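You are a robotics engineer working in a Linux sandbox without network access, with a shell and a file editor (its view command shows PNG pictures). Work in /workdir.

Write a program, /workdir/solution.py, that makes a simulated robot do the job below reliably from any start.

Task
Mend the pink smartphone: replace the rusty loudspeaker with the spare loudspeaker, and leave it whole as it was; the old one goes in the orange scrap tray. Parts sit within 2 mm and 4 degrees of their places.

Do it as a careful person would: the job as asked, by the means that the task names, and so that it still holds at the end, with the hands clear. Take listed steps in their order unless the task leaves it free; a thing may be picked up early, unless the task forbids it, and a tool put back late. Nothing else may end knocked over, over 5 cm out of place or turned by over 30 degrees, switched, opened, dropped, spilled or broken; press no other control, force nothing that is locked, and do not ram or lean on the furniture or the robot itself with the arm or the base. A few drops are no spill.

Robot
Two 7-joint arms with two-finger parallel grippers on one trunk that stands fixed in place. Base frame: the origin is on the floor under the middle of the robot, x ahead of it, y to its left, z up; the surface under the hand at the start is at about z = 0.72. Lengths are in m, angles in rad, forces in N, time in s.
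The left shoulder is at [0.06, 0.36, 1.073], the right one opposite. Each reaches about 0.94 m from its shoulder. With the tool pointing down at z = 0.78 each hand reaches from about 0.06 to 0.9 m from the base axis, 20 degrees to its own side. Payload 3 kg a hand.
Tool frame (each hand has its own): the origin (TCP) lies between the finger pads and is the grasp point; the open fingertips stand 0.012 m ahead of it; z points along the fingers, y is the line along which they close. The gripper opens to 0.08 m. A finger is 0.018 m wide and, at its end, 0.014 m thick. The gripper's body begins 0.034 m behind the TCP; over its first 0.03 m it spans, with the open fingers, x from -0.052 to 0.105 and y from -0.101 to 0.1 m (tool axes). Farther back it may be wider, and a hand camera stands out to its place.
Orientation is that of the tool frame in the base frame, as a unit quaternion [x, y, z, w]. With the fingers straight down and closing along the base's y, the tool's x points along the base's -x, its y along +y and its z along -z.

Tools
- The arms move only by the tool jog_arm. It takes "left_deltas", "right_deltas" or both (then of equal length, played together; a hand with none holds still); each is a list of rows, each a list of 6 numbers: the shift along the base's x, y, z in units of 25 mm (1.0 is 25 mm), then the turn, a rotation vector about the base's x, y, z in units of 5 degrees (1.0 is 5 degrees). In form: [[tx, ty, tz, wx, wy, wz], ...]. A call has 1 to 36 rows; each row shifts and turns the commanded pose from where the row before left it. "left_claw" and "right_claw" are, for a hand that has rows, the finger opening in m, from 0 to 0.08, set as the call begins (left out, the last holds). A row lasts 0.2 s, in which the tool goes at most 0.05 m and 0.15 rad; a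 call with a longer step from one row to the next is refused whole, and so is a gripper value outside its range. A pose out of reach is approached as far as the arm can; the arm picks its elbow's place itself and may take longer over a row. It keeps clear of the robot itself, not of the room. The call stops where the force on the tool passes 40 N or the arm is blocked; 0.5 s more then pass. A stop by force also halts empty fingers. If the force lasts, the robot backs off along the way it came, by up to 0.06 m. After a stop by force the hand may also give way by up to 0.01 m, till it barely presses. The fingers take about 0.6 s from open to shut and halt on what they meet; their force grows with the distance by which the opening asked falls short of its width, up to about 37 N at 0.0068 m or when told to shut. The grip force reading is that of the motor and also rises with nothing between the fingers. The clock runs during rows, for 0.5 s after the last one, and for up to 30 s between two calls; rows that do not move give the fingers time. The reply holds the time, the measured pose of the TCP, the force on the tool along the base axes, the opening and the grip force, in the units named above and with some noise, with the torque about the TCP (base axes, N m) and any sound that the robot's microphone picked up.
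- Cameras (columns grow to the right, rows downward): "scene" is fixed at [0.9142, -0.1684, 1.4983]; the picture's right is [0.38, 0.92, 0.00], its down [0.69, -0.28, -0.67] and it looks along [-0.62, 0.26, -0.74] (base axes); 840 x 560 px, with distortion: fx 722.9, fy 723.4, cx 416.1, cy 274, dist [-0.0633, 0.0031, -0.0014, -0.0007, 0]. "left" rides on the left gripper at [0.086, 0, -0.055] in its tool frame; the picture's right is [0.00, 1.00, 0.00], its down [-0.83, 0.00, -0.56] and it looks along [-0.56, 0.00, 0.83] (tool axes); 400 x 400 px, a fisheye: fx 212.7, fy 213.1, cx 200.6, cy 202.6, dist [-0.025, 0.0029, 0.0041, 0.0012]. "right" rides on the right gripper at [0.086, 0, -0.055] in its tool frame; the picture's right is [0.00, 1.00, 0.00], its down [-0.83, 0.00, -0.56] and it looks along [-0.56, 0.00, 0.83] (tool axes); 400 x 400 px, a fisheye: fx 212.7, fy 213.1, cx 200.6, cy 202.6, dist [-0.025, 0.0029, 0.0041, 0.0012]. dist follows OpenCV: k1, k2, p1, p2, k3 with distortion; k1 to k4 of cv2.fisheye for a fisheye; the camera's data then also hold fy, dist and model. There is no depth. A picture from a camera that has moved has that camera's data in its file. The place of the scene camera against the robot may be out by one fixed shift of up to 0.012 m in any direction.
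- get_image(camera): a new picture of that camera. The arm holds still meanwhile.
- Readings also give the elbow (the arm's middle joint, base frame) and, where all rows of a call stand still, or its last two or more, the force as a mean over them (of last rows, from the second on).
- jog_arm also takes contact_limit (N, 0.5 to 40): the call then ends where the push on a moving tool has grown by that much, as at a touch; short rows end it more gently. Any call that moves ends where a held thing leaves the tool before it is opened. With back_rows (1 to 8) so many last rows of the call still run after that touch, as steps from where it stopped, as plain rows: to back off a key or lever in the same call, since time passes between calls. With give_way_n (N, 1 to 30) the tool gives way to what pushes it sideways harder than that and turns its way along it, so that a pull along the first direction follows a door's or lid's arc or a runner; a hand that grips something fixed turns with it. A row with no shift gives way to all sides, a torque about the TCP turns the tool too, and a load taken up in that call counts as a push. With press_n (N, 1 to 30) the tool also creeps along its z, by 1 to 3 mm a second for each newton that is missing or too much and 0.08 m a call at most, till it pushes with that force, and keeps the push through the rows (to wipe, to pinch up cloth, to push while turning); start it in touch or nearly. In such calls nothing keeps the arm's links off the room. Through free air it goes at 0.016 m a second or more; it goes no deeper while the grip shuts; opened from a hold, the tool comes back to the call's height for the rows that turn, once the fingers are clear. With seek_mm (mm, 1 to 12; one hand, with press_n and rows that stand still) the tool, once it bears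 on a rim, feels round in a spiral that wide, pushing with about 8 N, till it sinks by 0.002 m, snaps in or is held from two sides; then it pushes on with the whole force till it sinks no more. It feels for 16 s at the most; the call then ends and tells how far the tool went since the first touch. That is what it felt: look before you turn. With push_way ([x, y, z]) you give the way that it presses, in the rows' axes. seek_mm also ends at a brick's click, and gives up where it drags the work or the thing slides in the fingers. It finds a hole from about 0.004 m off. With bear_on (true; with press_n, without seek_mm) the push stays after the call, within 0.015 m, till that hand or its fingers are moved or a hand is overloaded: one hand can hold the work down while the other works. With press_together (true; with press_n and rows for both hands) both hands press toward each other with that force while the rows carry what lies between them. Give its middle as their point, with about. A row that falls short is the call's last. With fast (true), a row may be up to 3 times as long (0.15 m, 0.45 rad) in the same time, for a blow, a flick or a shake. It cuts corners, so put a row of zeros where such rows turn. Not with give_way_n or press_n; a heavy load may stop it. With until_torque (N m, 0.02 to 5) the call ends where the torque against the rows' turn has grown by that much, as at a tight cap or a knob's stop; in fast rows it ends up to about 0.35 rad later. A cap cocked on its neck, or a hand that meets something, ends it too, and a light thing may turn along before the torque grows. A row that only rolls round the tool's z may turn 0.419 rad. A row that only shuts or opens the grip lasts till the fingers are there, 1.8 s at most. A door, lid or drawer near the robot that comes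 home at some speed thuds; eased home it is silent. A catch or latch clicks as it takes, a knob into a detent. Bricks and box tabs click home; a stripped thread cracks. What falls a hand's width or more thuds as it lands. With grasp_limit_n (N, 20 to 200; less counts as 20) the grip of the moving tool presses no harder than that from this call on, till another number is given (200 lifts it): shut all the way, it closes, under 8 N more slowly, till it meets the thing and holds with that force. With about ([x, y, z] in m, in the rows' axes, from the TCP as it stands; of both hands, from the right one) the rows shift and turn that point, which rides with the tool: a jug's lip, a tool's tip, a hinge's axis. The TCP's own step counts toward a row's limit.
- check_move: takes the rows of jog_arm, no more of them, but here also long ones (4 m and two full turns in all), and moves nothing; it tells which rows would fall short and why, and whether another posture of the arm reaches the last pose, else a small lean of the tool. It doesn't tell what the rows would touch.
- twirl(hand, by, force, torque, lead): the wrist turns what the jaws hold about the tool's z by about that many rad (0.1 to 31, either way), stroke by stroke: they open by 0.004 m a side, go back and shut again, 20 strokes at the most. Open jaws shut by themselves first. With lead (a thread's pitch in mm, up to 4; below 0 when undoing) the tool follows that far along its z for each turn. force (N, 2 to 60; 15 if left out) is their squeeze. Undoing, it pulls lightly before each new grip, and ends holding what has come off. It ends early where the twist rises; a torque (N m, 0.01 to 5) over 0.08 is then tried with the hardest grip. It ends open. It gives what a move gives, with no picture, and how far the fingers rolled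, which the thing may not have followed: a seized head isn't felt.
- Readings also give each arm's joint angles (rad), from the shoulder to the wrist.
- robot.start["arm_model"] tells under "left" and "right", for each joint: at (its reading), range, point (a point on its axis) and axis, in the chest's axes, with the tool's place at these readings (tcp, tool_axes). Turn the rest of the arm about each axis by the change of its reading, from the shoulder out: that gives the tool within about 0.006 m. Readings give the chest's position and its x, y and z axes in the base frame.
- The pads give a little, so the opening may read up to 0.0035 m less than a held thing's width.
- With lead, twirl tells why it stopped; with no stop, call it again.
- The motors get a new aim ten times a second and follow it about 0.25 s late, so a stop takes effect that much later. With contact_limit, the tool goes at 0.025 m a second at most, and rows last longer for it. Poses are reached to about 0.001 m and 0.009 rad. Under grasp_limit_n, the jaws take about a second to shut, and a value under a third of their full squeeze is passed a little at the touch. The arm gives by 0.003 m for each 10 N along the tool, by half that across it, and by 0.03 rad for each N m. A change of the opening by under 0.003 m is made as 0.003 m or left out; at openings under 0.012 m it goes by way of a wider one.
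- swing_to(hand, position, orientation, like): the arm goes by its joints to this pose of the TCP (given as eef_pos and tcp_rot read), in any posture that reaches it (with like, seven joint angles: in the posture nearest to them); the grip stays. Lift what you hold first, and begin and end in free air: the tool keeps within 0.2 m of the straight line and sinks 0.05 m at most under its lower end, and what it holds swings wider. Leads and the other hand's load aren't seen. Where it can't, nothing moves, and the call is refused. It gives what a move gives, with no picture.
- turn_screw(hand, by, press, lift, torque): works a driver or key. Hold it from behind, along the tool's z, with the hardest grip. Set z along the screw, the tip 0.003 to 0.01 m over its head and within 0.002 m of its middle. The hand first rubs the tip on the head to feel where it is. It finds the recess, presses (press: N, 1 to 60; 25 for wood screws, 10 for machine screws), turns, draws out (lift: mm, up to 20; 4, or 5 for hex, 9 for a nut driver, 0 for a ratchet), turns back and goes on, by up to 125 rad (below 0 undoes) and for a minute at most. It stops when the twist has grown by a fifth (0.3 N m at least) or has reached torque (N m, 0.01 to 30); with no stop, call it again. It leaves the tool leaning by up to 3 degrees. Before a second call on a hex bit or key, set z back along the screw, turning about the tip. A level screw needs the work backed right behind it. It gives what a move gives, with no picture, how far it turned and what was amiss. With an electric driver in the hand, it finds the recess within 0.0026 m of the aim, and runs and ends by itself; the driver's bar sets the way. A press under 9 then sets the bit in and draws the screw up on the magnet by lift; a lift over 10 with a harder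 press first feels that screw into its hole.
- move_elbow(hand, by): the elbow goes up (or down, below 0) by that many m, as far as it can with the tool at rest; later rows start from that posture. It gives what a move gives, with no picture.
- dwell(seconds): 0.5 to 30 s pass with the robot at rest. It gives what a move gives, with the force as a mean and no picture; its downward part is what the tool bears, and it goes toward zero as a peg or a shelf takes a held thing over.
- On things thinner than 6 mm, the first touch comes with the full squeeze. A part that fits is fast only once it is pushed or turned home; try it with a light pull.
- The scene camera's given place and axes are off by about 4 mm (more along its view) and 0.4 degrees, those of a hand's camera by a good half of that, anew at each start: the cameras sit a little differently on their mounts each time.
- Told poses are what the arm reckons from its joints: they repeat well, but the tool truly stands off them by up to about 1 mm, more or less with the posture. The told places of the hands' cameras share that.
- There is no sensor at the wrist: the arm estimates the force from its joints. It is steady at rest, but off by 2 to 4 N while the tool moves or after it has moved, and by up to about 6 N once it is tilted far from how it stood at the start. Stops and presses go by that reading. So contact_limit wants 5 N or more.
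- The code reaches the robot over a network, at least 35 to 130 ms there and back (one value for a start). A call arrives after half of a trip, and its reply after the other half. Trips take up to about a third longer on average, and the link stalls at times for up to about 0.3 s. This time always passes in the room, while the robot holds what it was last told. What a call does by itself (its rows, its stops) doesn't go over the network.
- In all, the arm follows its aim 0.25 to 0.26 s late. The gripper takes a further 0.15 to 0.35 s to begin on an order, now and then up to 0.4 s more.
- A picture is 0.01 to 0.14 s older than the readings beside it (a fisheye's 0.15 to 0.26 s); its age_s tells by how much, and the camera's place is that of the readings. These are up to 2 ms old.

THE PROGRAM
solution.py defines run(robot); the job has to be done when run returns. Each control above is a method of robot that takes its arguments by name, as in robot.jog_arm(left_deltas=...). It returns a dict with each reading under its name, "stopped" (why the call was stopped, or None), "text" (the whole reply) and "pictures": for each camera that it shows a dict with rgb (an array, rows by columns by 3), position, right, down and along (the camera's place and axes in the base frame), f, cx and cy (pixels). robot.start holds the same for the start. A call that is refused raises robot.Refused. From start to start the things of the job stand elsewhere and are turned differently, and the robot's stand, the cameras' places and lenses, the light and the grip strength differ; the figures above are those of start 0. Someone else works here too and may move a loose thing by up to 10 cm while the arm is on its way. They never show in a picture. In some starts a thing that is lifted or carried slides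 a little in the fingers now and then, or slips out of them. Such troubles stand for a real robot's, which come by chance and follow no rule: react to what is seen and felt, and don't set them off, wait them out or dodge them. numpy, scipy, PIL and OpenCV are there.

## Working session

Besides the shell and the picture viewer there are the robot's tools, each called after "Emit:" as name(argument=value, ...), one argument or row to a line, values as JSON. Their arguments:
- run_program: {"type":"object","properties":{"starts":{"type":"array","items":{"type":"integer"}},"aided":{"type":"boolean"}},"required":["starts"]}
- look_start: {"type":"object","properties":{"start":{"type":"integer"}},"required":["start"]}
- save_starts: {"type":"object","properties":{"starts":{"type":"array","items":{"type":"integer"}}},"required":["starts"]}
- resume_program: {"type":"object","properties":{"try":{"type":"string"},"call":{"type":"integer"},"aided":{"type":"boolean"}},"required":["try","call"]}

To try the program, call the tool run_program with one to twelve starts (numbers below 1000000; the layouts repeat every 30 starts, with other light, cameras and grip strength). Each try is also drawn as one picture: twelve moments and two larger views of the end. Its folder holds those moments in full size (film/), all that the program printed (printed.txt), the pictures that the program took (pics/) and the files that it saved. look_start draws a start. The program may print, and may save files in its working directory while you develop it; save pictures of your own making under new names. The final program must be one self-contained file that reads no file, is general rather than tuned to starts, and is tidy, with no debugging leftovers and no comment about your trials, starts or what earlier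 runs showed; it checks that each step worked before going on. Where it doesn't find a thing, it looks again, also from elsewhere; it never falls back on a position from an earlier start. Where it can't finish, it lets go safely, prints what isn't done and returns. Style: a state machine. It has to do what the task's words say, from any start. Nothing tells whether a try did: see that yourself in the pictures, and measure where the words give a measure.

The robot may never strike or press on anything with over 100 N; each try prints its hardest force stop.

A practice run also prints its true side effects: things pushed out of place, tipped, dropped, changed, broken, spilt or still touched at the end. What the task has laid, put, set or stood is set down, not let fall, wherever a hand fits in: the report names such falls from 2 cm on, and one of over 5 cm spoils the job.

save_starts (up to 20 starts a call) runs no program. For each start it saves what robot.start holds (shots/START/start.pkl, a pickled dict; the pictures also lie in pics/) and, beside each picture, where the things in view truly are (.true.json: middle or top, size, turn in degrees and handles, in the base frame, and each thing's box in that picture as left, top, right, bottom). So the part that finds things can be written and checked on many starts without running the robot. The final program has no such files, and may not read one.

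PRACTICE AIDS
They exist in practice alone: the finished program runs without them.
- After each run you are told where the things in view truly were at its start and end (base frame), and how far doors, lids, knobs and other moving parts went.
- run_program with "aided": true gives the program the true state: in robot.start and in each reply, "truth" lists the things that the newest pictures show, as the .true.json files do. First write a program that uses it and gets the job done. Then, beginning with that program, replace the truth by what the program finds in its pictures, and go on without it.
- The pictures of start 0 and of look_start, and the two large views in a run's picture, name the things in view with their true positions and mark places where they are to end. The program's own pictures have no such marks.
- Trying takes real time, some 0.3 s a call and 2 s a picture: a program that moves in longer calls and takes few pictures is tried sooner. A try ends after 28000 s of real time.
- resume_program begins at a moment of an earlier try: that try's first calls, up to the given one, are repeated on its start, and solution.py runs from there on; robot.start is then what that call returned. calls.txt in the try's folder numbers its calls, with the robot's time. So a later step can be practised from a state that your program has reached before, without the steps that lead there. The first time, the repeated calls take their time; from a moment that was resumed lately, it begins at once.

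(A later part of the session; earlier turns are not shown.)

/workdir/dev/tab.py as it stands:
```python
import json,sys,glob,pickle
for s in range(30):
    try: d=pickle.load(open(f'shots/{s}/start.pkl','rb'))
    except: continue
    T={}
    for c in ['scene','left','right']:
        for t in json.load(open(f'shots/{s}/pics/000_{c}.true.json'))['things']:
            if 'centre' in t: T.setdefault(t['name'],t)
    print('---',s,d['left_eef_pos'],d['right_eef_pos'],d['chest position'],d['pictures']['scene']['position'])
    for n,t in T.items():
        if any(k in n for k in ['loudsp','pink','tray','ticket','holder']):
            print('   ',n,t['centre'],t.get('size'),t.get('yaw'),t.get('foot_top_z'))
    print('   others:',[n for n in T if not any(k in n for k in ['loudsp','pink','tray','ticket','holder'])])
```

View /workdir/dev/m.png

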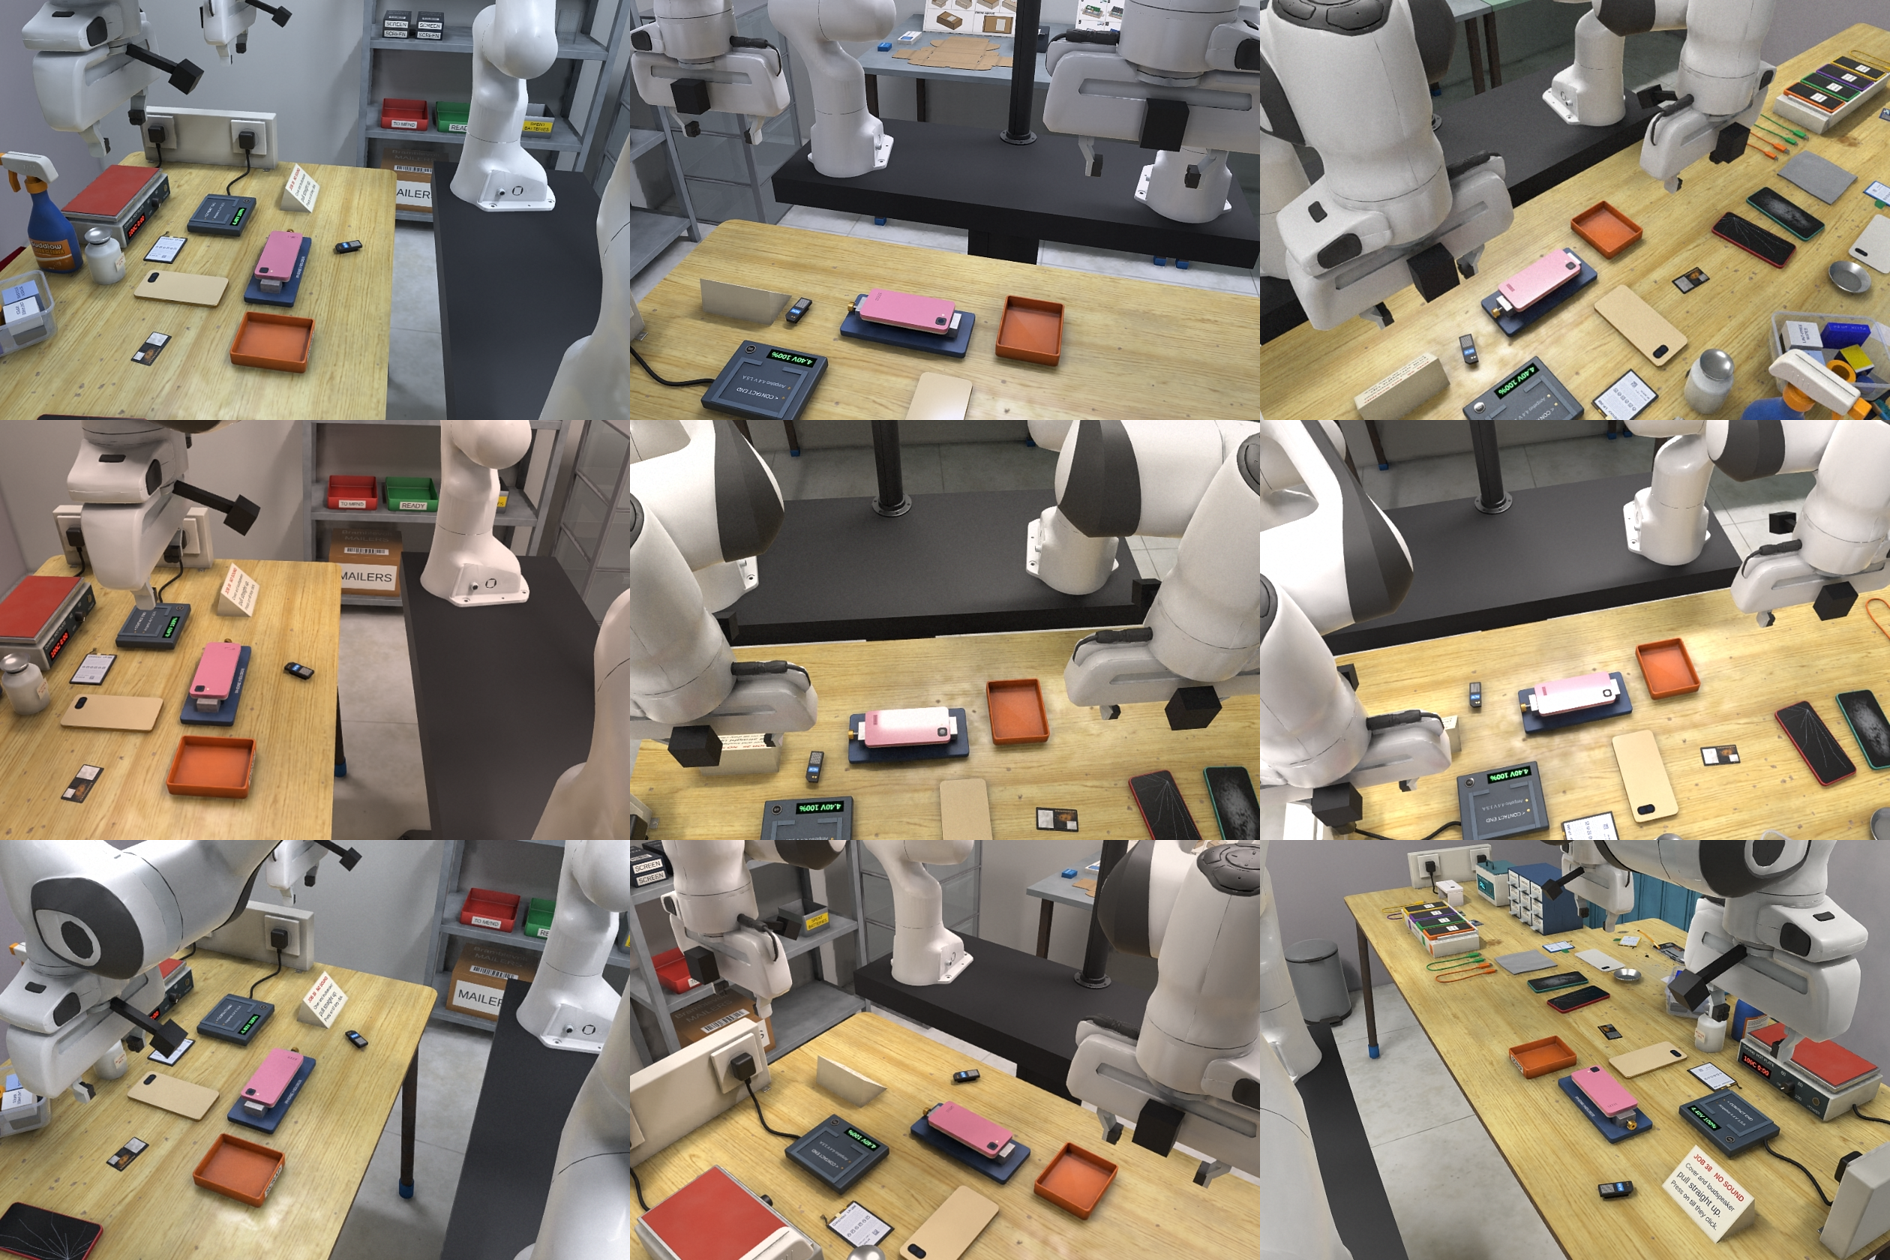

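View /workdir/dev/z.png

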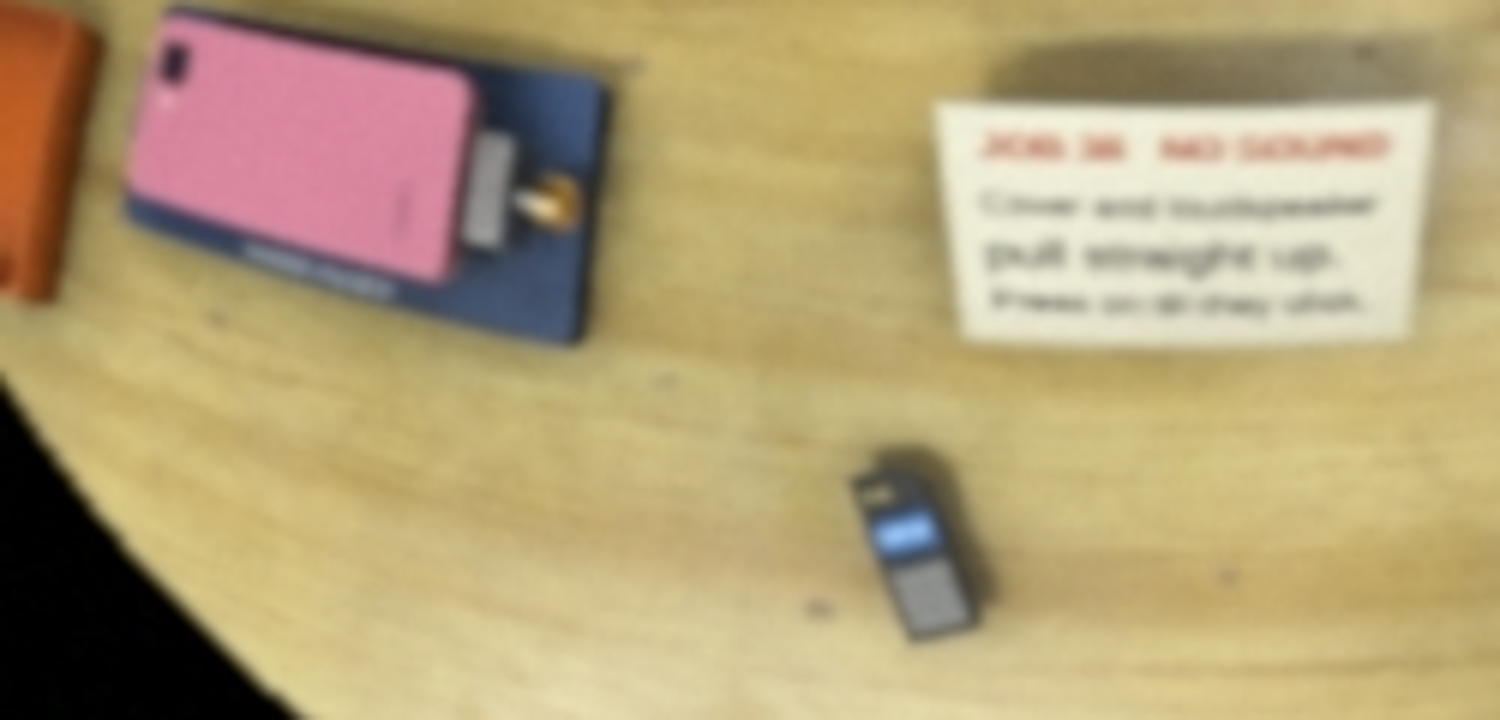

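```bash
cd /workdir && python3 dev/tab.py | tail -n +88; python3 -c "
from PIL import Image
W=Image.new('RGB',(2000,1600))
for s in range(10):
    W.paste(Image.open(f'shots/{s}/pics/000_left.png'),((s%5)*400,(s//5)*800))
    W.paste(Image.open(f'shots/{s}/pics/000_right.png'),((s%5)*400,(s//5)*800+400))
W.save('dev/m.png')
"
```

```text
    spare loudspeaker [0.475, -0.28, 0.731] [0.02, 0.05, 0.006] -103.0 [0.728, 0.733]
    pink back cover [0.55, -0.13, 0.758] [0.132, 0.06, 0.007] -90.0 [0.754, 0.761]
    orange scrap tray [0.52, 0.05, 0.732] [0.09, 0.11, 0.024] -90.0 [0.72, 0.744]
    repair ticket [0.562, -0.395, 0.748] [0.12, 0.071, 0.057] -90.0 [0.72, 0.777]
    phone holder [0.55, -0.13, 0.74] [0.19, 0.084, 0.039] -90.0 [0.72, 0.759]
    loudspeaker rest [0.475, -0.28, 0.724] [0.014, 0.036, 0.008] -103.0 [0.72, 0.728]
   others: ['battery charger plug', 'charge key', 'battery charger cord', 'black circuit board', 'battery charger', 'gold glass back', 'gold phone', 'red phone', 'hot plate power key']
--- 14 [0.5342, 0.1733, 0.9889] [0.5324, -0.243, 0.9969] [0.0001, 0.0, 1.0732] [0.2414 0.5518 1.3307]
    spare loudspeaker [0.579, -0.071, 0.731] [0.02, 0.05, 0.006] -107.0 [0.728, 0.733]
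    pink back cover [0.45, -0.03, 0.758] [0.132, 0.06, 0.007] -90.0 [0.754, 0.761]
    repair ticket [0.462, -0.295, 0.748] [0.12, 0.071, 0.057] -90.0 [0.72, 0.777]
    orange scrap tray [0.42, 0.15, 0.732] [0.09, 0.11, 0.024] -90.0 [0.72, 0.744]
    loudspeaker rest [0.579, -0.071, 0.724] [0.014, 0.036, 0.008] -107.0 [0.72, 0.728]
   others: ['charge key', 'battery charger plug', 'black circuit board', 'battery charger', 'battery charger cord', 'gold glass back', 'gold phone', 'alcohol pump dish', 'red phone', 'heat dial']
--- 15 [0.5657, 0.1271, 1.0324] [0.5574, -0.3616, 0.9984] [-0.0001, 0.0, 1.073] [ 1.0949 -0.6596  1.5625]
    spare loudspeaker [0.451, -0.123, 0.731] [0.02, 0.05, 0.006] -121.0 [0.728, 0.733]
    pink back cover [0.55, -0.08, 0.758] [0.132, 0.06, 0.007] -90.0 [0.754, 0.761]
    repair ticket [0.562, -0.345, 0.748] [0.12, 0.071, 0.057] -90.0 [0.72, 0.777]
    orange scrap tray [0.52, 0.1, 0.732] [0.09, 0.11, 0.024] -90.0 [0.72, 0.744]
    phone holder [0.55, -0.08, 0.74] [0.19, 0.084, 0.039] -90.0 [0.72, 0.759]
    loudspeaker rest [0.451, -0.123, 0.724] [0.014, 0.036, 0.008] -121.0 [0.72, 0.728]
   others: ['battery charger plug', 'charge key', 'battery charger cord', 'battery charger', 'black circuit board', 'gold glass back', 'gold phone', 'red phone', 'alcohol pump dish']
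--- 16 [0.5491, 0.2042, 1.0482] [0.5941, -0.252, 1.0205] [0.0001, -0.0, 1.0728] [0.2539 0.5233 1.4545]
    spare loudspeaker [0.44, -0.121, 0.731] [0.02, 0.05, 0.006] -74.0 [0.728, 0.733]
    pink back cover [0.5, 0.02, 0.758] [0.132, 0.06, 0.007] -90.0 [0.754, 0.761]
    repair ticket [0.512, -0.245, 0.748] [0.12, 0.071, 0.057] -90.0 [0.72, 0.777]
    orange scrap tray [0.47, 0.2, 0.732] [0.09, 0.11, 0.024] -90.0 [0.72, 0.744]
    loudspeaker rest [0.44, -0.121, 0.724] [0.014, 0.036, 0.008] -74.0 [0.72, 0.728]
    phone holder [0.5, 0.02, 0.74] [0.19, 0.084, 0.039] -90.0 [0.72, 0.759]
   others: ['battery charger plug', 'charge key', 'battery charger cord', 'battery charger', 'black circuit board', 'gold glass back', 'gold phone', 'heat dial', 'alcohol pump dish']
--- 17 [0.5204, 0.2858, 1.0015] [0.6734, -0.1561, 0.9694] [0.0001, -0.0, 1.0729] [8.6720e-01 3.0000e-04 1.5513e+00]
    spare loudspeaker [0.311, -0.042, 0.731] [0.02, 0.05, 0.006] -86.0 [0.728, 0.733]
    pink back cover [0.4, 0.02, 0.758] [0.132, 0.06, 0.007] -90.0 [0.754, 0.761]
   others: ['hot plate power key', 'heat dial', 'phone hot plate', 'battery charger', 'charge key', 'battery charger plug', 'phone hot plate plug', 'black circuit board', 'battery charger cord', 'flat phone battery', 'alcohol pump dish', 'screen cleaner spray trigger', 'phone hot plate cord']
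--- 18 [0.4812, 0.2975, 1.0474] [0.6499, -0.2346, 0.9983] [0.0, -0.0, 1.0731] [0.8642 0.2941 1.526 ]
    spare loudspeaker [0.302, -0.023, 0.731] [0.02, 0.05, 0.006] -59.0 [0.728, 0.733]
    pink back cover [0.4, 0.02, 0.758] [0.132, 0.06, 0.007] -90.0 [0.754, 0.761]
    repair ticket [0.412, -0.245, 0.748] [0.12, 0.071, 0.057] -90.0 [0.72, 0.777]
    orange scrap tray [0.37, 0.2, 0.732] [0.09, 0.11, 0.024] -90.0 [0.72, 0.744]
   others: ['battery charger plug', 'phone hot plate plug', 'heat dial', 'battery charger cord', 'charge key', 'battery charger', 'phone hot plate', 'phone hot plate cord', 'flat phone battery lead', 'black circuit board', 'red phone']
--- 19 [0.5178, 0.206, 1.0448] [0.5793, -0.3711, 1.0446] [-0.0001, 0.0002, 1.073] [ 0.8793 -0.4357  1.4416]
    spare loudspeaker [0.479, -0.176, 0.731] [0.02, 0.05, 0.006] -111.0 [0.728, 0.733]
    pink back cover [0.45, -0.03, 0.758] [0.132, 0.06, 0.007] -90.0 [0.754, 0.761]
    repair ticket [0.462, -0.295, 0.748] [0.12, 0.071, 0.057] -90.0 [0.72, 0.777]
    orange scrap tray [0.42, 0.15, 0.732] [0.09, 0.11, 0.024] -90.0 [0.72, 0.744]
    loudspeaker rest [0.479, -0.176, 0.724] [0.014, 0.036, 0.008] -111.0 [0.72, 0.728]
   others: ['battery charger plug', 'battery charger cord', 'black circuit board', 'charge key', 'phone hot plate plug', 'gold glass back', 'red phone', 'battery charger', 'gold phone', 'alcohol pump dish']
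```

View /workdir/dev/m.png

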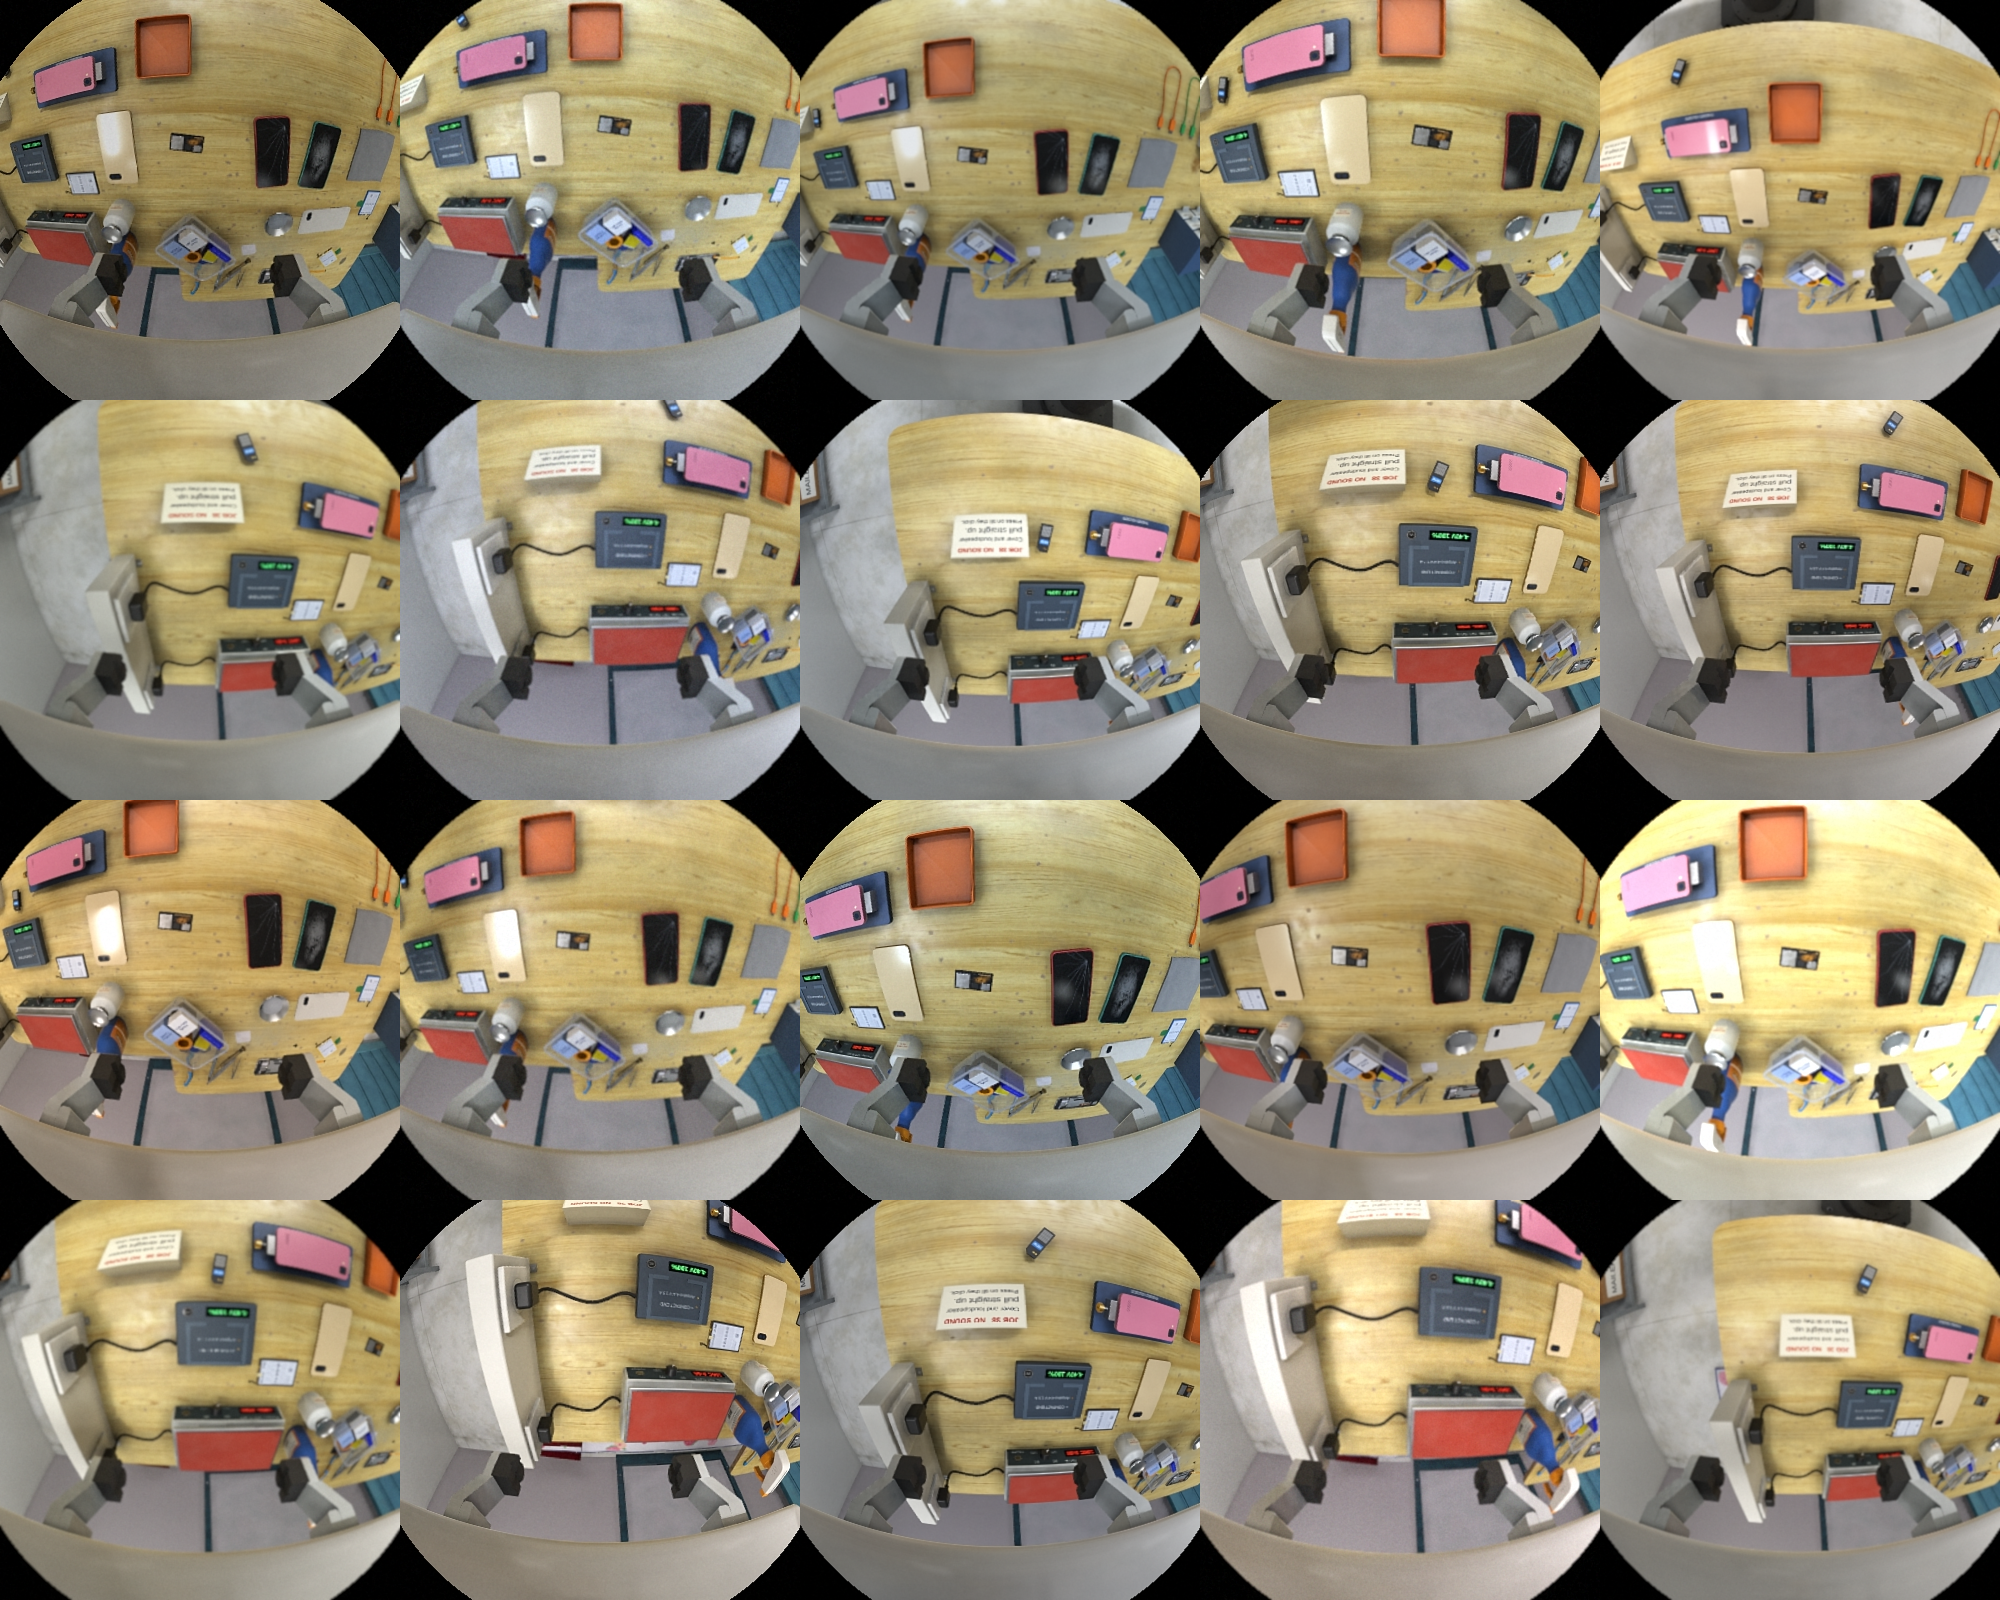

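```bash
cd /workdir && cat > dev/base.py <<'E'
import numpy as np, pickle, cv2
from scipy.spatial.transform import Rotation as Rot
DOWN=np.diag([-1.,1.,-1.])
def down(yaw_deg, pitch=0):
    return Rot.from_euler('z',yaw_deg,degrees=True).as_matrix()@Rot.from_euler('y',pitch,degrees=True).as_matrix()@DOWN
class X:
    def __init__(s,robot):
        s.r=robot; s.last=robot.start; s.n=0; s.truth={}; s.up(robot.start)
    def up(s,rep):
        if 'left_eef_pos' in rep or 'right_eef_pos' in rep:
            s.last={**s.last,**rep}
        for t in rep.get('truth',[]) or []:
            if isinstance(t,dict) and 'centre' in t: s.truth[t['name']]=t
        return rep
    def pose(s,h):
        return np.array(s.last[h+'_eef_pos']),Rot.from_quat(s.last[h+'_tcp_rot']).as_matrix()
    def show(s,h,tag,rep):
        p,R=s.pose(h)
        e=Rot.from_matrix(R@DOWN.T).as_euler('ZYX',degrees=True)
        extra=[l for l in rep['text'].split('\n') if not l.startswith(('left_','right_','chest','time'))]
        print(f"{tag:14s} t={s.last['time']:.1f} p={p} e={e.round(2)} F={s.last[h+'_force']} T={s.last[h+'_torque']} gap={s.last[h+'_finger_gap']} g={s.last[h+'_gripper_force']} stop={rep['stopped']} {extra}")
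    def move(s,h,pos,R=None,step=0.04,turn=0.14,tag='move',hold=0,**kw):
        p,R0=s.pose(h)
        if R is None: R=R0
        d=np.array(pos)-p; w=Rot.from_matrix(R@R0.T).as_rotvec()
        n=max(1,int(np.ceil(max(np.linalg.norm(d)/step,np.linalg.norm(w)/turn))))
        row=list(d/n/0.025)+list(np.degrees(w)/n/5)
        rows=[row]*n+[[0]*6]*hold
        while rows:
            rep=s.up(s.r.jog_arm(**{h+'_deltas':rows[:36]},**kw)); rows=rows[36:]
            if rep['stopped']: break
        s.show(h,tag,rep); return rep
    def rows(s,h,rows,tag='rows',**kw):
        rep=s.up(s.r.jog_arm(**{h+'_deltas':rows},**kw)); s.show(h,tag,rep); return rep
    def claw(s,h,g,n=4,**kw):
        return s.rows(h,[[0]*6]*n,tag='claw',**{h+'_claw':g},**kw)
    def pic(s,c,tag):
        rep=s.up(s.r.get_image(camera=c)); P=rep['pictures'][c]
        pickle.dump(dict(pic=P,last={k:v for k,v in s.last.items() if k not in('pictures','arm_model')},truth=rep.get('truth')),open(f'{tag}.pkl','wb'))
        cv2.imwrite(f'{tag}.png',P['rgb'][...,::-1]); return P
E
cat > dev/e1.py <<'E'
def run(robot):
    x=X(robot)
    print(robot.start.keys()); print(robot.start['truth'] if not isinstance(robot.start['truth'],list) else robot.start['truth'][:2])
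    c=np.array([0.5,-0.03,0.758]); sp=np.array([0.415,-0.225,0.731])
    rep=x.move('right',[sp[0],sp[1],0.85],down(21)); print(rep.keys(), rep['text'], rep['pictures'].keys())
    x.pic('right','sp_high')
    x.move('right',[sp[0],sp[1],0.77],down(21)); x.pic('right','sp_low')
    x.move('right',[sp[0]+0.03,sp[1]+0.01,0.76],down(21)); x.pic('right','sp_low2')
    x.move('right',[sp[0],sp[1],0.87],down(0))
    x.move('right',[0.5,-0.35,0.95],down(0))
    x.move('left',[c[0],c[1],0.88],down(-90)); x.pic('left','cv_high')
    x.move('left',[c[0],c[1],0.80],down(-90)); x.pic('left','cv_low')
    x.move('left',[c[0],c[1],0.769],down(-90),step=0.01,contact_limit=6); x.pic('left','cv_at')
    x.pic('scene','cv_at_scene')
    x.claw('left',0.0,n=6); x.pic('left','cv_grip')
    for i in range(8):
        x.rows('left',[[0,0,0.001/0.025*1.5,0,0,0],[0]*6,[0]*6],tag='pull')
    x.pic('left','cv_pulled')
    p,R=x.pose('left')
    x.move('left',p+[0,0,0.02],step=0.005); x.pic('left','cv_up'); x.pic('scene','cv_up_scene')
    x.move('left',p+[0,0.3,0.03],step=0.02); x.pic('scene','open_scene')
    x.move('right',[c[0],c[1]-0.04,0.88],down(0)); x.pic('right','in_high')
    x.move('right',[c[0],c[1]-0.04,0.80],down(0)); x.pic('right','in_low')
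    x.move('right',[c[0]+0.05,c[1]-0.04,0.785],down(0)); x.pic('right','in_low2')
    print(x.truth)
E
cat dev/base.py dev/e1.py > solution.py
```

```text
(no output)
```

Emit:
run_program(
  starts=[0],
  aided=true,
)

```text
start 0: the program ran to its end; ended at 36 s after 37 calls; force stops 0; side effects: sp holder was pushed out of place; sp cover is still touched; picture: runs/002_start0/film.png
truly, at the start (base frame, m): spare loudspeaker middle [0.415, -0.225, 0.731], turned -69.0 degrees; pink back cover middle [0.5, -0.03, 0.758], turned -90.0 degrees; orange scrap tray top [0.47, 0.15, 0.724], turned -90.0 degrees; battery charger plug middle [0.66, -0.408, 0.805], turned -180.0 degrees; repair ticket middle [0.512, -0.295, 0.748], turned -90.0 degrees; charge key middle [0.616, -0.225, 0.742], slid to -0.0 (shut 0.0, open 0.002); battery charger cord middle [0.672, -0.336, 0.732]; black circuit board middle [0.65, 0.185, 0.721], turned 82.0 degrees; battery charger middle [0.655, -0.18, 0.732], turned -90.0 degrees; loudspeaker rest middle [0.415, -0.225, 0.724], turned -69.0 degrees; alcohol pump dish middle [0.8, 0.035, 0.805], slid to -0.0 (shut 0.0, open 0.004); red phone middle [0.665, 0.35, 0.724], turned 98.0 degrees; orange scrap tray middle [0.47, 0.15, 0.732], turned -90.0 degrees; gold glass back middle [0.655, 0.05, 0.728], turned -180.0 degrees; gold phone middle [0.655, 0.05, 0.723], turned -180.0 degrees; wipes box middle [0.848, 0.195, 0.761], turned 133.0 degrees
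truly, at the end (base frame, m): spare loudspeaker middle [0.415, -0.225, 0.731], turned -69.0 degrees; pink back cover middle [0.501, 0.27, 0.794], turned -90.0 degrees; orange scrap tray top [0.47, 0.15, 0.724], turned -90.0 degrees; phone holder middle [0.501, 0.27, 0.776], turned -90.0 degrees; orange scrap tray middle [0.47, 0.15, 0.732], turned -90.0 degrees; battery charger middle [0.655, -0.18, 0.732], turned -90.0 degrees; gold glass back middle [0.655, 0.05, 0.728], turned -180.0 degrees; gold phone middle [0.655, 0.05, 0.723], turned -180.0 degrees; charge key middle [0.616, -0.225, 0.742], slid to -0.0 (shut 0.0, open 0.002); flat phone battery middle [0.73, -0.057, 0.722], turned 90.0 degrees; black circuit board middle [0.65, 0.185, 0.721], turned 82.0 degrees; red phone middle [0.665, 0.35, 0.724], turned 98.0 degrees; flat phone battery lead middle [0.751, -0.108, 0.723], turned to -0.1 degrees (shut -10.0, open 170.0); loudspeaker rest middle [0.415, -0.225, 0.724], turned -69.0 degrees; repair ticket middle [0.512, -0.295, 0.748], turned -90.0 degrees; teal phone middle [0.665, 0.46, 0.724], turned 86.0 degrees
truly, parts that move: charge key slides from 0 (shut) to 2 (open) mm: -0 at the start, -0 to -0 on the way, -0 at the end; alcohol pump dish slides from 0 (shut) to 4 (open) mm: -0 at the start, -0 to -0 on the way, -0 at the end; heat dial turns from 0 (shut) to 270 (open) degrees: 0 at the start, 0 to 0 on the way, 0 at the end; hot plate power key slides from 0 (shut) to 2 (open) mm: -0 at the start, -0 to -0 on the way, -0 at the end; flat phone battery lead turns from -10 (shut) to 170 (open) degrees: -0.1 at the start, -0.1 to -0.1 on the way, -0.1 at the end
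'slides', 'axis': [0.0, 0.0, -1.0], 'now': -0.0, 'shut_open': [0.0, 0.004]}, 'red phone': {'name': 'red phone', 'centre': [0.665, 0.35, 0.724], 'size': [0.071, 0.148, 0.008], 'yaw': 98.0, 'tilt': 0, 'foot_top_z': [0.72, 0.728]}, 'orange scrap tray': {'name': 'orange scrap tray', 'centre': [0.47, 0.15, 0.732], 'size': [0.09, 0.11, 0.024], 'yaw': -90.0, 'tilt': 0, 'foot_top_z': [0.72, 0.744]}, 'gold glass back': {'name': 'gold glass back', 'centre': [0.655, 0.05, 0.728], 'size': [0.149, 0.071, 0.002], 'yaw': -180.0, 'tilt': 0, 'foot_top_z': [0.727, 0.729]}, 'gold phone': {'name': 'gold phone', 'centre': [0.655, 0.05, 0.723], 'size': [0.15, 0.072, 0.007], 'yaw': -180.0, 'tilt': 0, 'foot_top_z': [0.72, 0.727]}, 'wipes box': {'name': 'wipes box', 'centre': [0.848, 0.195, 0.761], 'size': [0.042, 0.046, 0.026], 'yaw': 133.0, 'tilt': 0, 'foot_top_z': [0.748, 0.774]}, 'phone holder': {'name': 'phone holder', 'centre': [0.501, 0.27, 0.776], 'size': [0.19, 0.084, 0.039], 'yaw': -90.0, 'tilt': 0, 'foot_top_z': [0.756, 0.795]}, 'flat phone battery': {'name': 'flat phone battery', 'centre': [0.73, -0.057, 0.722], 'size': [0.081, 0.058, 0.004], 'yaw': 90.0, 'tilt': 0, 'foot_top_z': [0.72, 0.724]}, 'alcohol dispenser': {'name': 'alcohol dispenser', 'centre': [0.8, 0.035, 0.759], 'size': [0.058, 0.058, 0.078], 'yaw': -90.0, 'tilt': 0, 'foot_top_z': [0.72, 0.798]}, 'heat dial': {'name': 'heat dial', 'centre': [0.798, -0.175, 0.75], 'handles': [[0.796, -0.175, 0.75]], 'moves': 'turns', 'axis': [1.0, 0.0, 0.0], 'pivot': [0.805, -0.175, 0.75], 'now': 0.0, 'shut_open': [0.0, 270.0]}, 'hot plate power key': {'name': 'hot plate power key', 'centre': [0.805, -0.233, 0.753], 'handles': [[0.803, -0.233, 0.753]], 'moves': 'slides', 'axis': [1.0, 0.0, 0.0], 'now': -0.0, 'shut_open': [0.0, 0.002]}, 'flat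 phone battery lead': {'name': 'flat phone battery lead', 'centre': [0.751, -0.108, 0.723], 'moves': 'turns', 'axis': [-1.0, 0.0, 0.0], 'pivot': [0.73, -0.097, 0.723], 'now': -0.1, 'shut_open': [-10.0, 170.0]}, 'phone hot plate': {'name': 'phone hot plate', 'centre': [0.875, -0.15, 0.756], 'size': [0.22, 0.14, 0.072], 'yaw': -90.0, 'tilt': 0, 'foot_top_z': [0.72, 0.792]}, 'teal phone': {'name': 'teal phone', 'centre': [0.665, 0.46, 0.724], 'size': [0.071, 0.148, 0.008], 'yaw': 86.0, 'tilt': 0, 'foot_top_z': [0.72, 0.728]}, 'steel screw dish': {'name': 'steel screw dish', 'centre': [0.835, 0.395, 0.728], 'size': [0.072, 0.07, 0.016], 'yaw': 90.0, 'tilt': 0, 'foot_top_z': [0.72, 0.736]}}
```

```bash
cd /workdir && ls runs/002_start0 runs/002_start0/* | head -80; cut -c1-420 runs/002_start0/printed.txt | head -70; cat runs/002_start0/calls.txt | cut -c1-150 | head
```

```text
runs/002_start0/calls.txt
runs/002_start0/cv_at.pkl
runs/002_start0/cv_at.png
runs/002_start0/cv_at_scene.pkl
runs/002_start0/cv_at_scene.png
runs/002_start0/cv_grip.pkl
runs/002_start0/cv_grip.png
runs/002_start0/cv_high.pkl
runs/002_start0/cv_high.png
runs/002_start0/cv_low.pkl
runs/002_start0/cv_low.png
runs/002_start0/cv_pulled.pkl
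runs/002_start0/cv_pulled.png
runs/002_start0/cv_up.pkl
runs/002_start0/cv_up.png
runs/002_start0/cv_up_scene.pkl
runs/002_start0/cv_up_scene.png
runs/002_start0/film.png
runs/002_start0/in_high.pkl
runs/002_start0/in_high.png
runs/002_start0/in_low.pkl
runs/002_start0/in_low.png
runs/002_start0/in_low2.pkl
runs/002_start0/in_low2.png
runs/002_start0/open_scene.pkl
runs/002_start0/open_scene.png
runs/002_start0/printed.txt
runs/002_start0/solution.py
runs/002_start0/sp_high.pkl
runs/002_start0/sp_high.png
runs/002_start0/sp_low.pkl
runs/002_start0/sp_low.png
runs/002_start0/sp_low2.pkl
runs/002_start0/sp_low2.png

runs/002_start0:
calls.txt
cv_at.pkl
cv_at.png
cv_at_scene.pkl
cv_at_scene.png
cv_grip.pkl
cv_grip.png
cv_high.pkl
cv_high.png
cv_low.pkl
cv_low.png
cv_pulled.pkl
cv_pulled.png
cv_up.pkl
cv_up.png
cv_up_scene.pkl
cv_up_scene.png
film
film.png
in_high.pkl
in_high.png
in_low.pkl
in_low.png
in_low2.pkl
in_low2.png
open_scene.pkl
open_scene.png
pics
printed.txt
solution.py
sp_high.pkl
sp_high.png
sp_low.pkl
sp_low.png
sp_low2.pkl
sp_low2.png

runs/002_start0/film:
00_0s.png
01_5s.png
02_11s.png
03_11s.png
04_13s.png
05_19s.png
dict_keys(['stopped', 'text', 'time', 'left_eef_pos', 'left_tcp_rot', 'left_force', 'left_torque', 'left_finger_gap', 'left_gripper_force', 'left_joint angles', 'left_elbow', 'right_eef_pos', 'right_tcp_rot', 'right_force', 'right_torque', 'right_finger_gap', 'right_gripper_force', 'right_joint angles', 'right_elbow', 'chest position', 'chest axes', 'truth', 'pictures', 'arm_model'])
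[{'name': 'spare loudspeaker', 'centre': [0.415, -0.225, 0.731], 'size': [0.02, 0.05, 0.006], 'yaw': -69.0, 'tilt': 0, 'foot_top_z': [0.728, 0.733]}, {'name': 'pink back cover', 'centre': [0.5, -0.03, 0.758], 'size': [0.132, 0.06, 0.007], 'yaw': -90.0, 'tilt': 0, 'foot_top_z': [0.754, 0.761]}]
move           t=1.9 p=[ 0.4147 -0.2243  0.8499] e=[ 2.12e+01 -2.00e-02  1.10e-01] F=[0.4, 0.3, -1.2] T=[0.02, 0.04, 0.06] gap=0.0799 g=0.0 stop=None ["right joints allow a turn about the tool's z of: [1.92, -3.665]"]
dict_keys(['stopped', 'text', 'time', 'left_eef_pos', 'left_tcp_rot', 'left_force', 'left_torque', 'left_finger_gap', 'left_gripper_force', 'left_joint angles', 'left_elbow', 'right_eef_pos', 'right_tcp_rot', 'right_force', 'right_torque', 'right_finger_gap', 'right_gripper_force', 'right_joint angles', 'right_elbow', "right joints allow a turn about the tool's z of", 'chest position', 'chest axes', 'truth', 'picture
left_eef_pos: [0.6149, 0.2093, 1.0377]
left_tcp_rot: [0.0, 1.0, 0.0, 0.0]
left_force: [-0.3, -0.2, 0.4]
left_torque: [0.0, -0.01, 0.02]
left_finger_gap: 0.0799
left_gripper_force: 0.0
left_joint angles: [0.183, 0.113, 0.086, 2.016, -0.01, 1.014, 0.272]
left_elbow: [0.1741, 0.3321, 1.378]
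right_eef_pos: [0.4147, -0.2243, 0.8499]
right_tcp_rot: [-0.184, 0.983, 0.001, 0.0]
right_force: [0.4, 0.3, -1.2]
right_torque: [0.02, 0.04, 0.06]
right_finger_gap: 0.0799
right_gripper_force: 0.0
right_joint angles: [0.199, -0.002, 0.168, 2.791, 0.007, 0.351, -0.012]
right_elbow: [0.1369, -0.331, 1.3888]
right joints allow a turn about the tool's z of: [1.92, -3.665]
chest position: [0.0001, 0.0001, 1.0731]
chest axes: [[1.0, 0.0, 0.0], [0.0, 1.0, 0.0], [0.0, 0.0, 1.0]] dict_keys([])
move           t=3.0 p=[ 0.4157 -0.2251  0.7711] e=[20.98 -0.07 -0.25] F=[0.3, 0.1, -2.3] T=[-0.05, 0.06, 0.04] gap=0.0799 g=0.1 stop=None ["right joints allow a turn about the tool's z of: [2.967, -4.538]"]
move           t=3.8 p=[ 0.4445 -0.2154  0.7591] e=[21.09  0.45  0.08] F=[0.6, -0.2, -0.2] T=[-0.18, 0.21, 0.13] gap=0.0799 g=0.0 stop=None ["right joints allow a turn about the tool's z of: [2.967, -4.538]"]
move           t=5.3 p=[ 0.4151 -0.2256  0.8704] e=[-0.34 -0.46  0.23] F=[0.6, 1.2, -0.4] T=[-0.1, 0.09, 0.11] gap=0.0799 g=0.0 stop=None ["right joints allow a turn about the tool's z of: [1.745, -4.014]"]
move           t=6.9 p=[ 0.4997 -0.3498  0.9504] e=[0.23 0.34 0.12] F=[-0.3, 2.0, 1.4] T=[-0.16, 0.17, 0.1] gap=0.0799 g=0.0 stop=None ["right joints allow a turn about the tool's z of: [2.094, -3.665]"]
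move           t=9.8 p=[ 0.4994 -0.0292  0.8799] e=[-9.0e+01  8.0e-02  2.4e-01] F=[0.5, -0.5, 0.6] T=[0.03, 0.07, 0.19] gap=0.0799 g=0.1 stop=None ["left joints allow a turn about the tool's z of: [3.491, -2.967]"]
move           t=10.9 p=[ 0.4996 -0.0302  0.801 ] e=[-90.    -0.16  -0.16] F=[-1.1, 0.6, -0.7] T=[-0.03, -0.03, 0.09] gap=0.0799 g=0.1 stop=None ["left joints allow a turn about the tool's z of: [3.491, -3.491]"]
move           t=12.8 p=[ 0.5004 -0.0297  0.7691] e=[-89.84   0.16   0.  ] F=[-1.2, 0.4, -0.2] T=[0.07, -0.09, 0.19] gap=0.0799 g=0.1 stop=None ["left joints allow a turn about the tool's z of: [3.491, -3.491]"]
claw           t=15.1 p=[ 0.5    -0.0296  0.769 ] e=[-89.84   0.16  -0.16] F=[-3.5, 1.2, 0.4] T=[0.1, -0.05, 0.23] gap=0.059 g=36.9 stop=None ["left joints allow a turn about the tool's z of: [3.491, -3.491]"]
pull           t=16.4 p=[ 0.5    -0.0296  0.769 ] e=[-89.84   0.16  -0.16] F=[-3.2, 0.8, -2.0] T=[0.09, -0.07, 0.23] gap=0.059 g=36.5 stop=None ["left joints allow a turn about the tool's z of: [3.491, -3.491]"]
pull           t=17.6 p=[ 0.5    -0.0296  0.769 ] e=[-89.84   0.32  -0.16] F=[-3.2, 0.1, -7.9] T=[0.08, -0.08, 0.23] gap=0.059 g=37.0 stop=None ["left joints allow a turn about the tool's z of: [3.491, -3.491]"]
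pull           t=18.7 p=[ 0.5001 -0.0295  0.7691] e=[-90.     0.32  -0.16] F=[-3.3, 0.0, -11.3] T=[0.1, -0.05, 0.2] gap=0.059 g=37.1 stop=None ["left joints allow a turn about the tool's z of: [3.491, -3.491]"]
pull           t=19.9 p=[ 0.5011 -0.0297  0.7693] e=[-89.84   0.32  -0.16] F=[-0.5, 0.4, -15.5] T=[0.1, -0.02, 0.25] gap=0.059 g=37.3 stop=None ["left joints allow a turn about the tool's z of: [3.491, -3.491]"]
pull           t=21.0 p=[ 0.5008 -0.0295  0.7711] e=[-89.84   0.32  -0.16] F=[0.0, -0.1, -15.9] T=[0.13, 0.08, 0.23] gap=0.059 g=37.2 stop=None ["left joints allow a turn about the tool's z of: [3.491, -3.491]"]
pull           t=22.2 p=[ 0.5003 -0.0301  0.7732] e=[-89.84   0.32  -0.16] F=[0.4, -0.8, -15.9] T=[0.16, 0.15, 0.1] gap=0.059 g=37.0 stop=None ["left joints allow a turn about the tool's z of: [3.491, -3.491]"]
pull           t=23.4 p=[ 0.5005 -0.0298  0.7744] e=[-89.84   0.32  -0.16] F=[0.0, -0.4, -16.0] T=[0.07, 0.09, 0.13] gap=0.059 g=37.1 stop=None ["left joints allow a turn about the tool's z of: [3.491, -3.491]"]
pull           t=24.5 p=[ 0.5006 -0.0296  0.7755] e=[-89.84   0.32  -0.16] F=[-0.7, -0.3, -16.1] T=[0.03, 0.09, 0.15] gap=0.059 g=37.0 stop=None ["left joints allow a turn about the tool's z of: [3.491, -3.491]"]
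move           t=26.1 p=[ 0.5013 -0.0292  0.8006] e=[-90.     0.32  -0.16] F=[1.2, 0.3, -16.6] T=[0.05, 0.11, 0.17] gap=0.059 g=37.1 stop=None ["left joints allow a turn about the tool's z of: [3.491, -3.491]"]
move           t=29.9 p=[0.5012 0.2706 0.8055] e=[-9.0e+01  2.4e-01 -8.0e-02] F=[0.1, -0.9, -16.4] T=[0.09, 0.03, 0.03] gap=0.059 g=36.8 stop=None ["left joints allow a turn about the tool's z of: [2.967, -4.189]"]
move           t=32.9 p=[ 0.5006 -0.0714  0.8805] e=[ 0.   -0.23 -0.11] F=[0.6, 2.7, -2.0] T=[-0.26, 0.13, 0.09] gap=0.0799 g=0.0 stop=None ["right joints allow a turn about the tool's z of: [1.571, -4.887]"]
move           t=34.9 p=[ 0.4995 -0.069   0.7999] e=[0.   0.34 0.  ] F=[1.1, 0.2, -1.3] T=[-0.05, 0.11, -0.05] gap=0.0799 g=0.0 stop=None ["right joints allow a turn about the tool's z of: [2.269, -4.887]"]
move           t=35.9 p=[ 0.5503 -0.07    0.7849] e=[ 0.11  0.   -0.23] F=[-0.4, 1.3, 0.2] T=[-0.14, 0.06, 0.05] gap=0.0799 g=0.1 stop=None ["right joints allow a turn about the tool's z of: [2.269, -4.887]"]
{'spare loudspeaker': {'name': 'spare loudspeaker', 'centre': [0.415, -0.225, 0.731], 'size': [0.02, 0.05, 0.006], 'yaw': -69.0, 'tilt': 0, 'foot_top_z': [0.728, 0.733]}, 'pink back cover': {'name': 'pink back cover', 'centre': [0.501, 0.27, 0.794], 'size': [0.132, 0.06, 0.007], 'yaw': -90.0, 'tilt': 0, 'foot_top_z': [0.79, 0.798]}, 'battery charger plug': {'name': 'battery charger plug', 'centre': [0.66, -0.408, 0.8
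1 1.9 s jog_arm
2 2.0 s get_image
3 3.0 s jog_arm
4 3.0 s get_image
5 3.8 s jog_arm
6 3.9 s get_image
7 5.3 s jog_arm
8 6.9 s jog_arm
9 9.8 s jog_arm
10 9.9 s get_image
```

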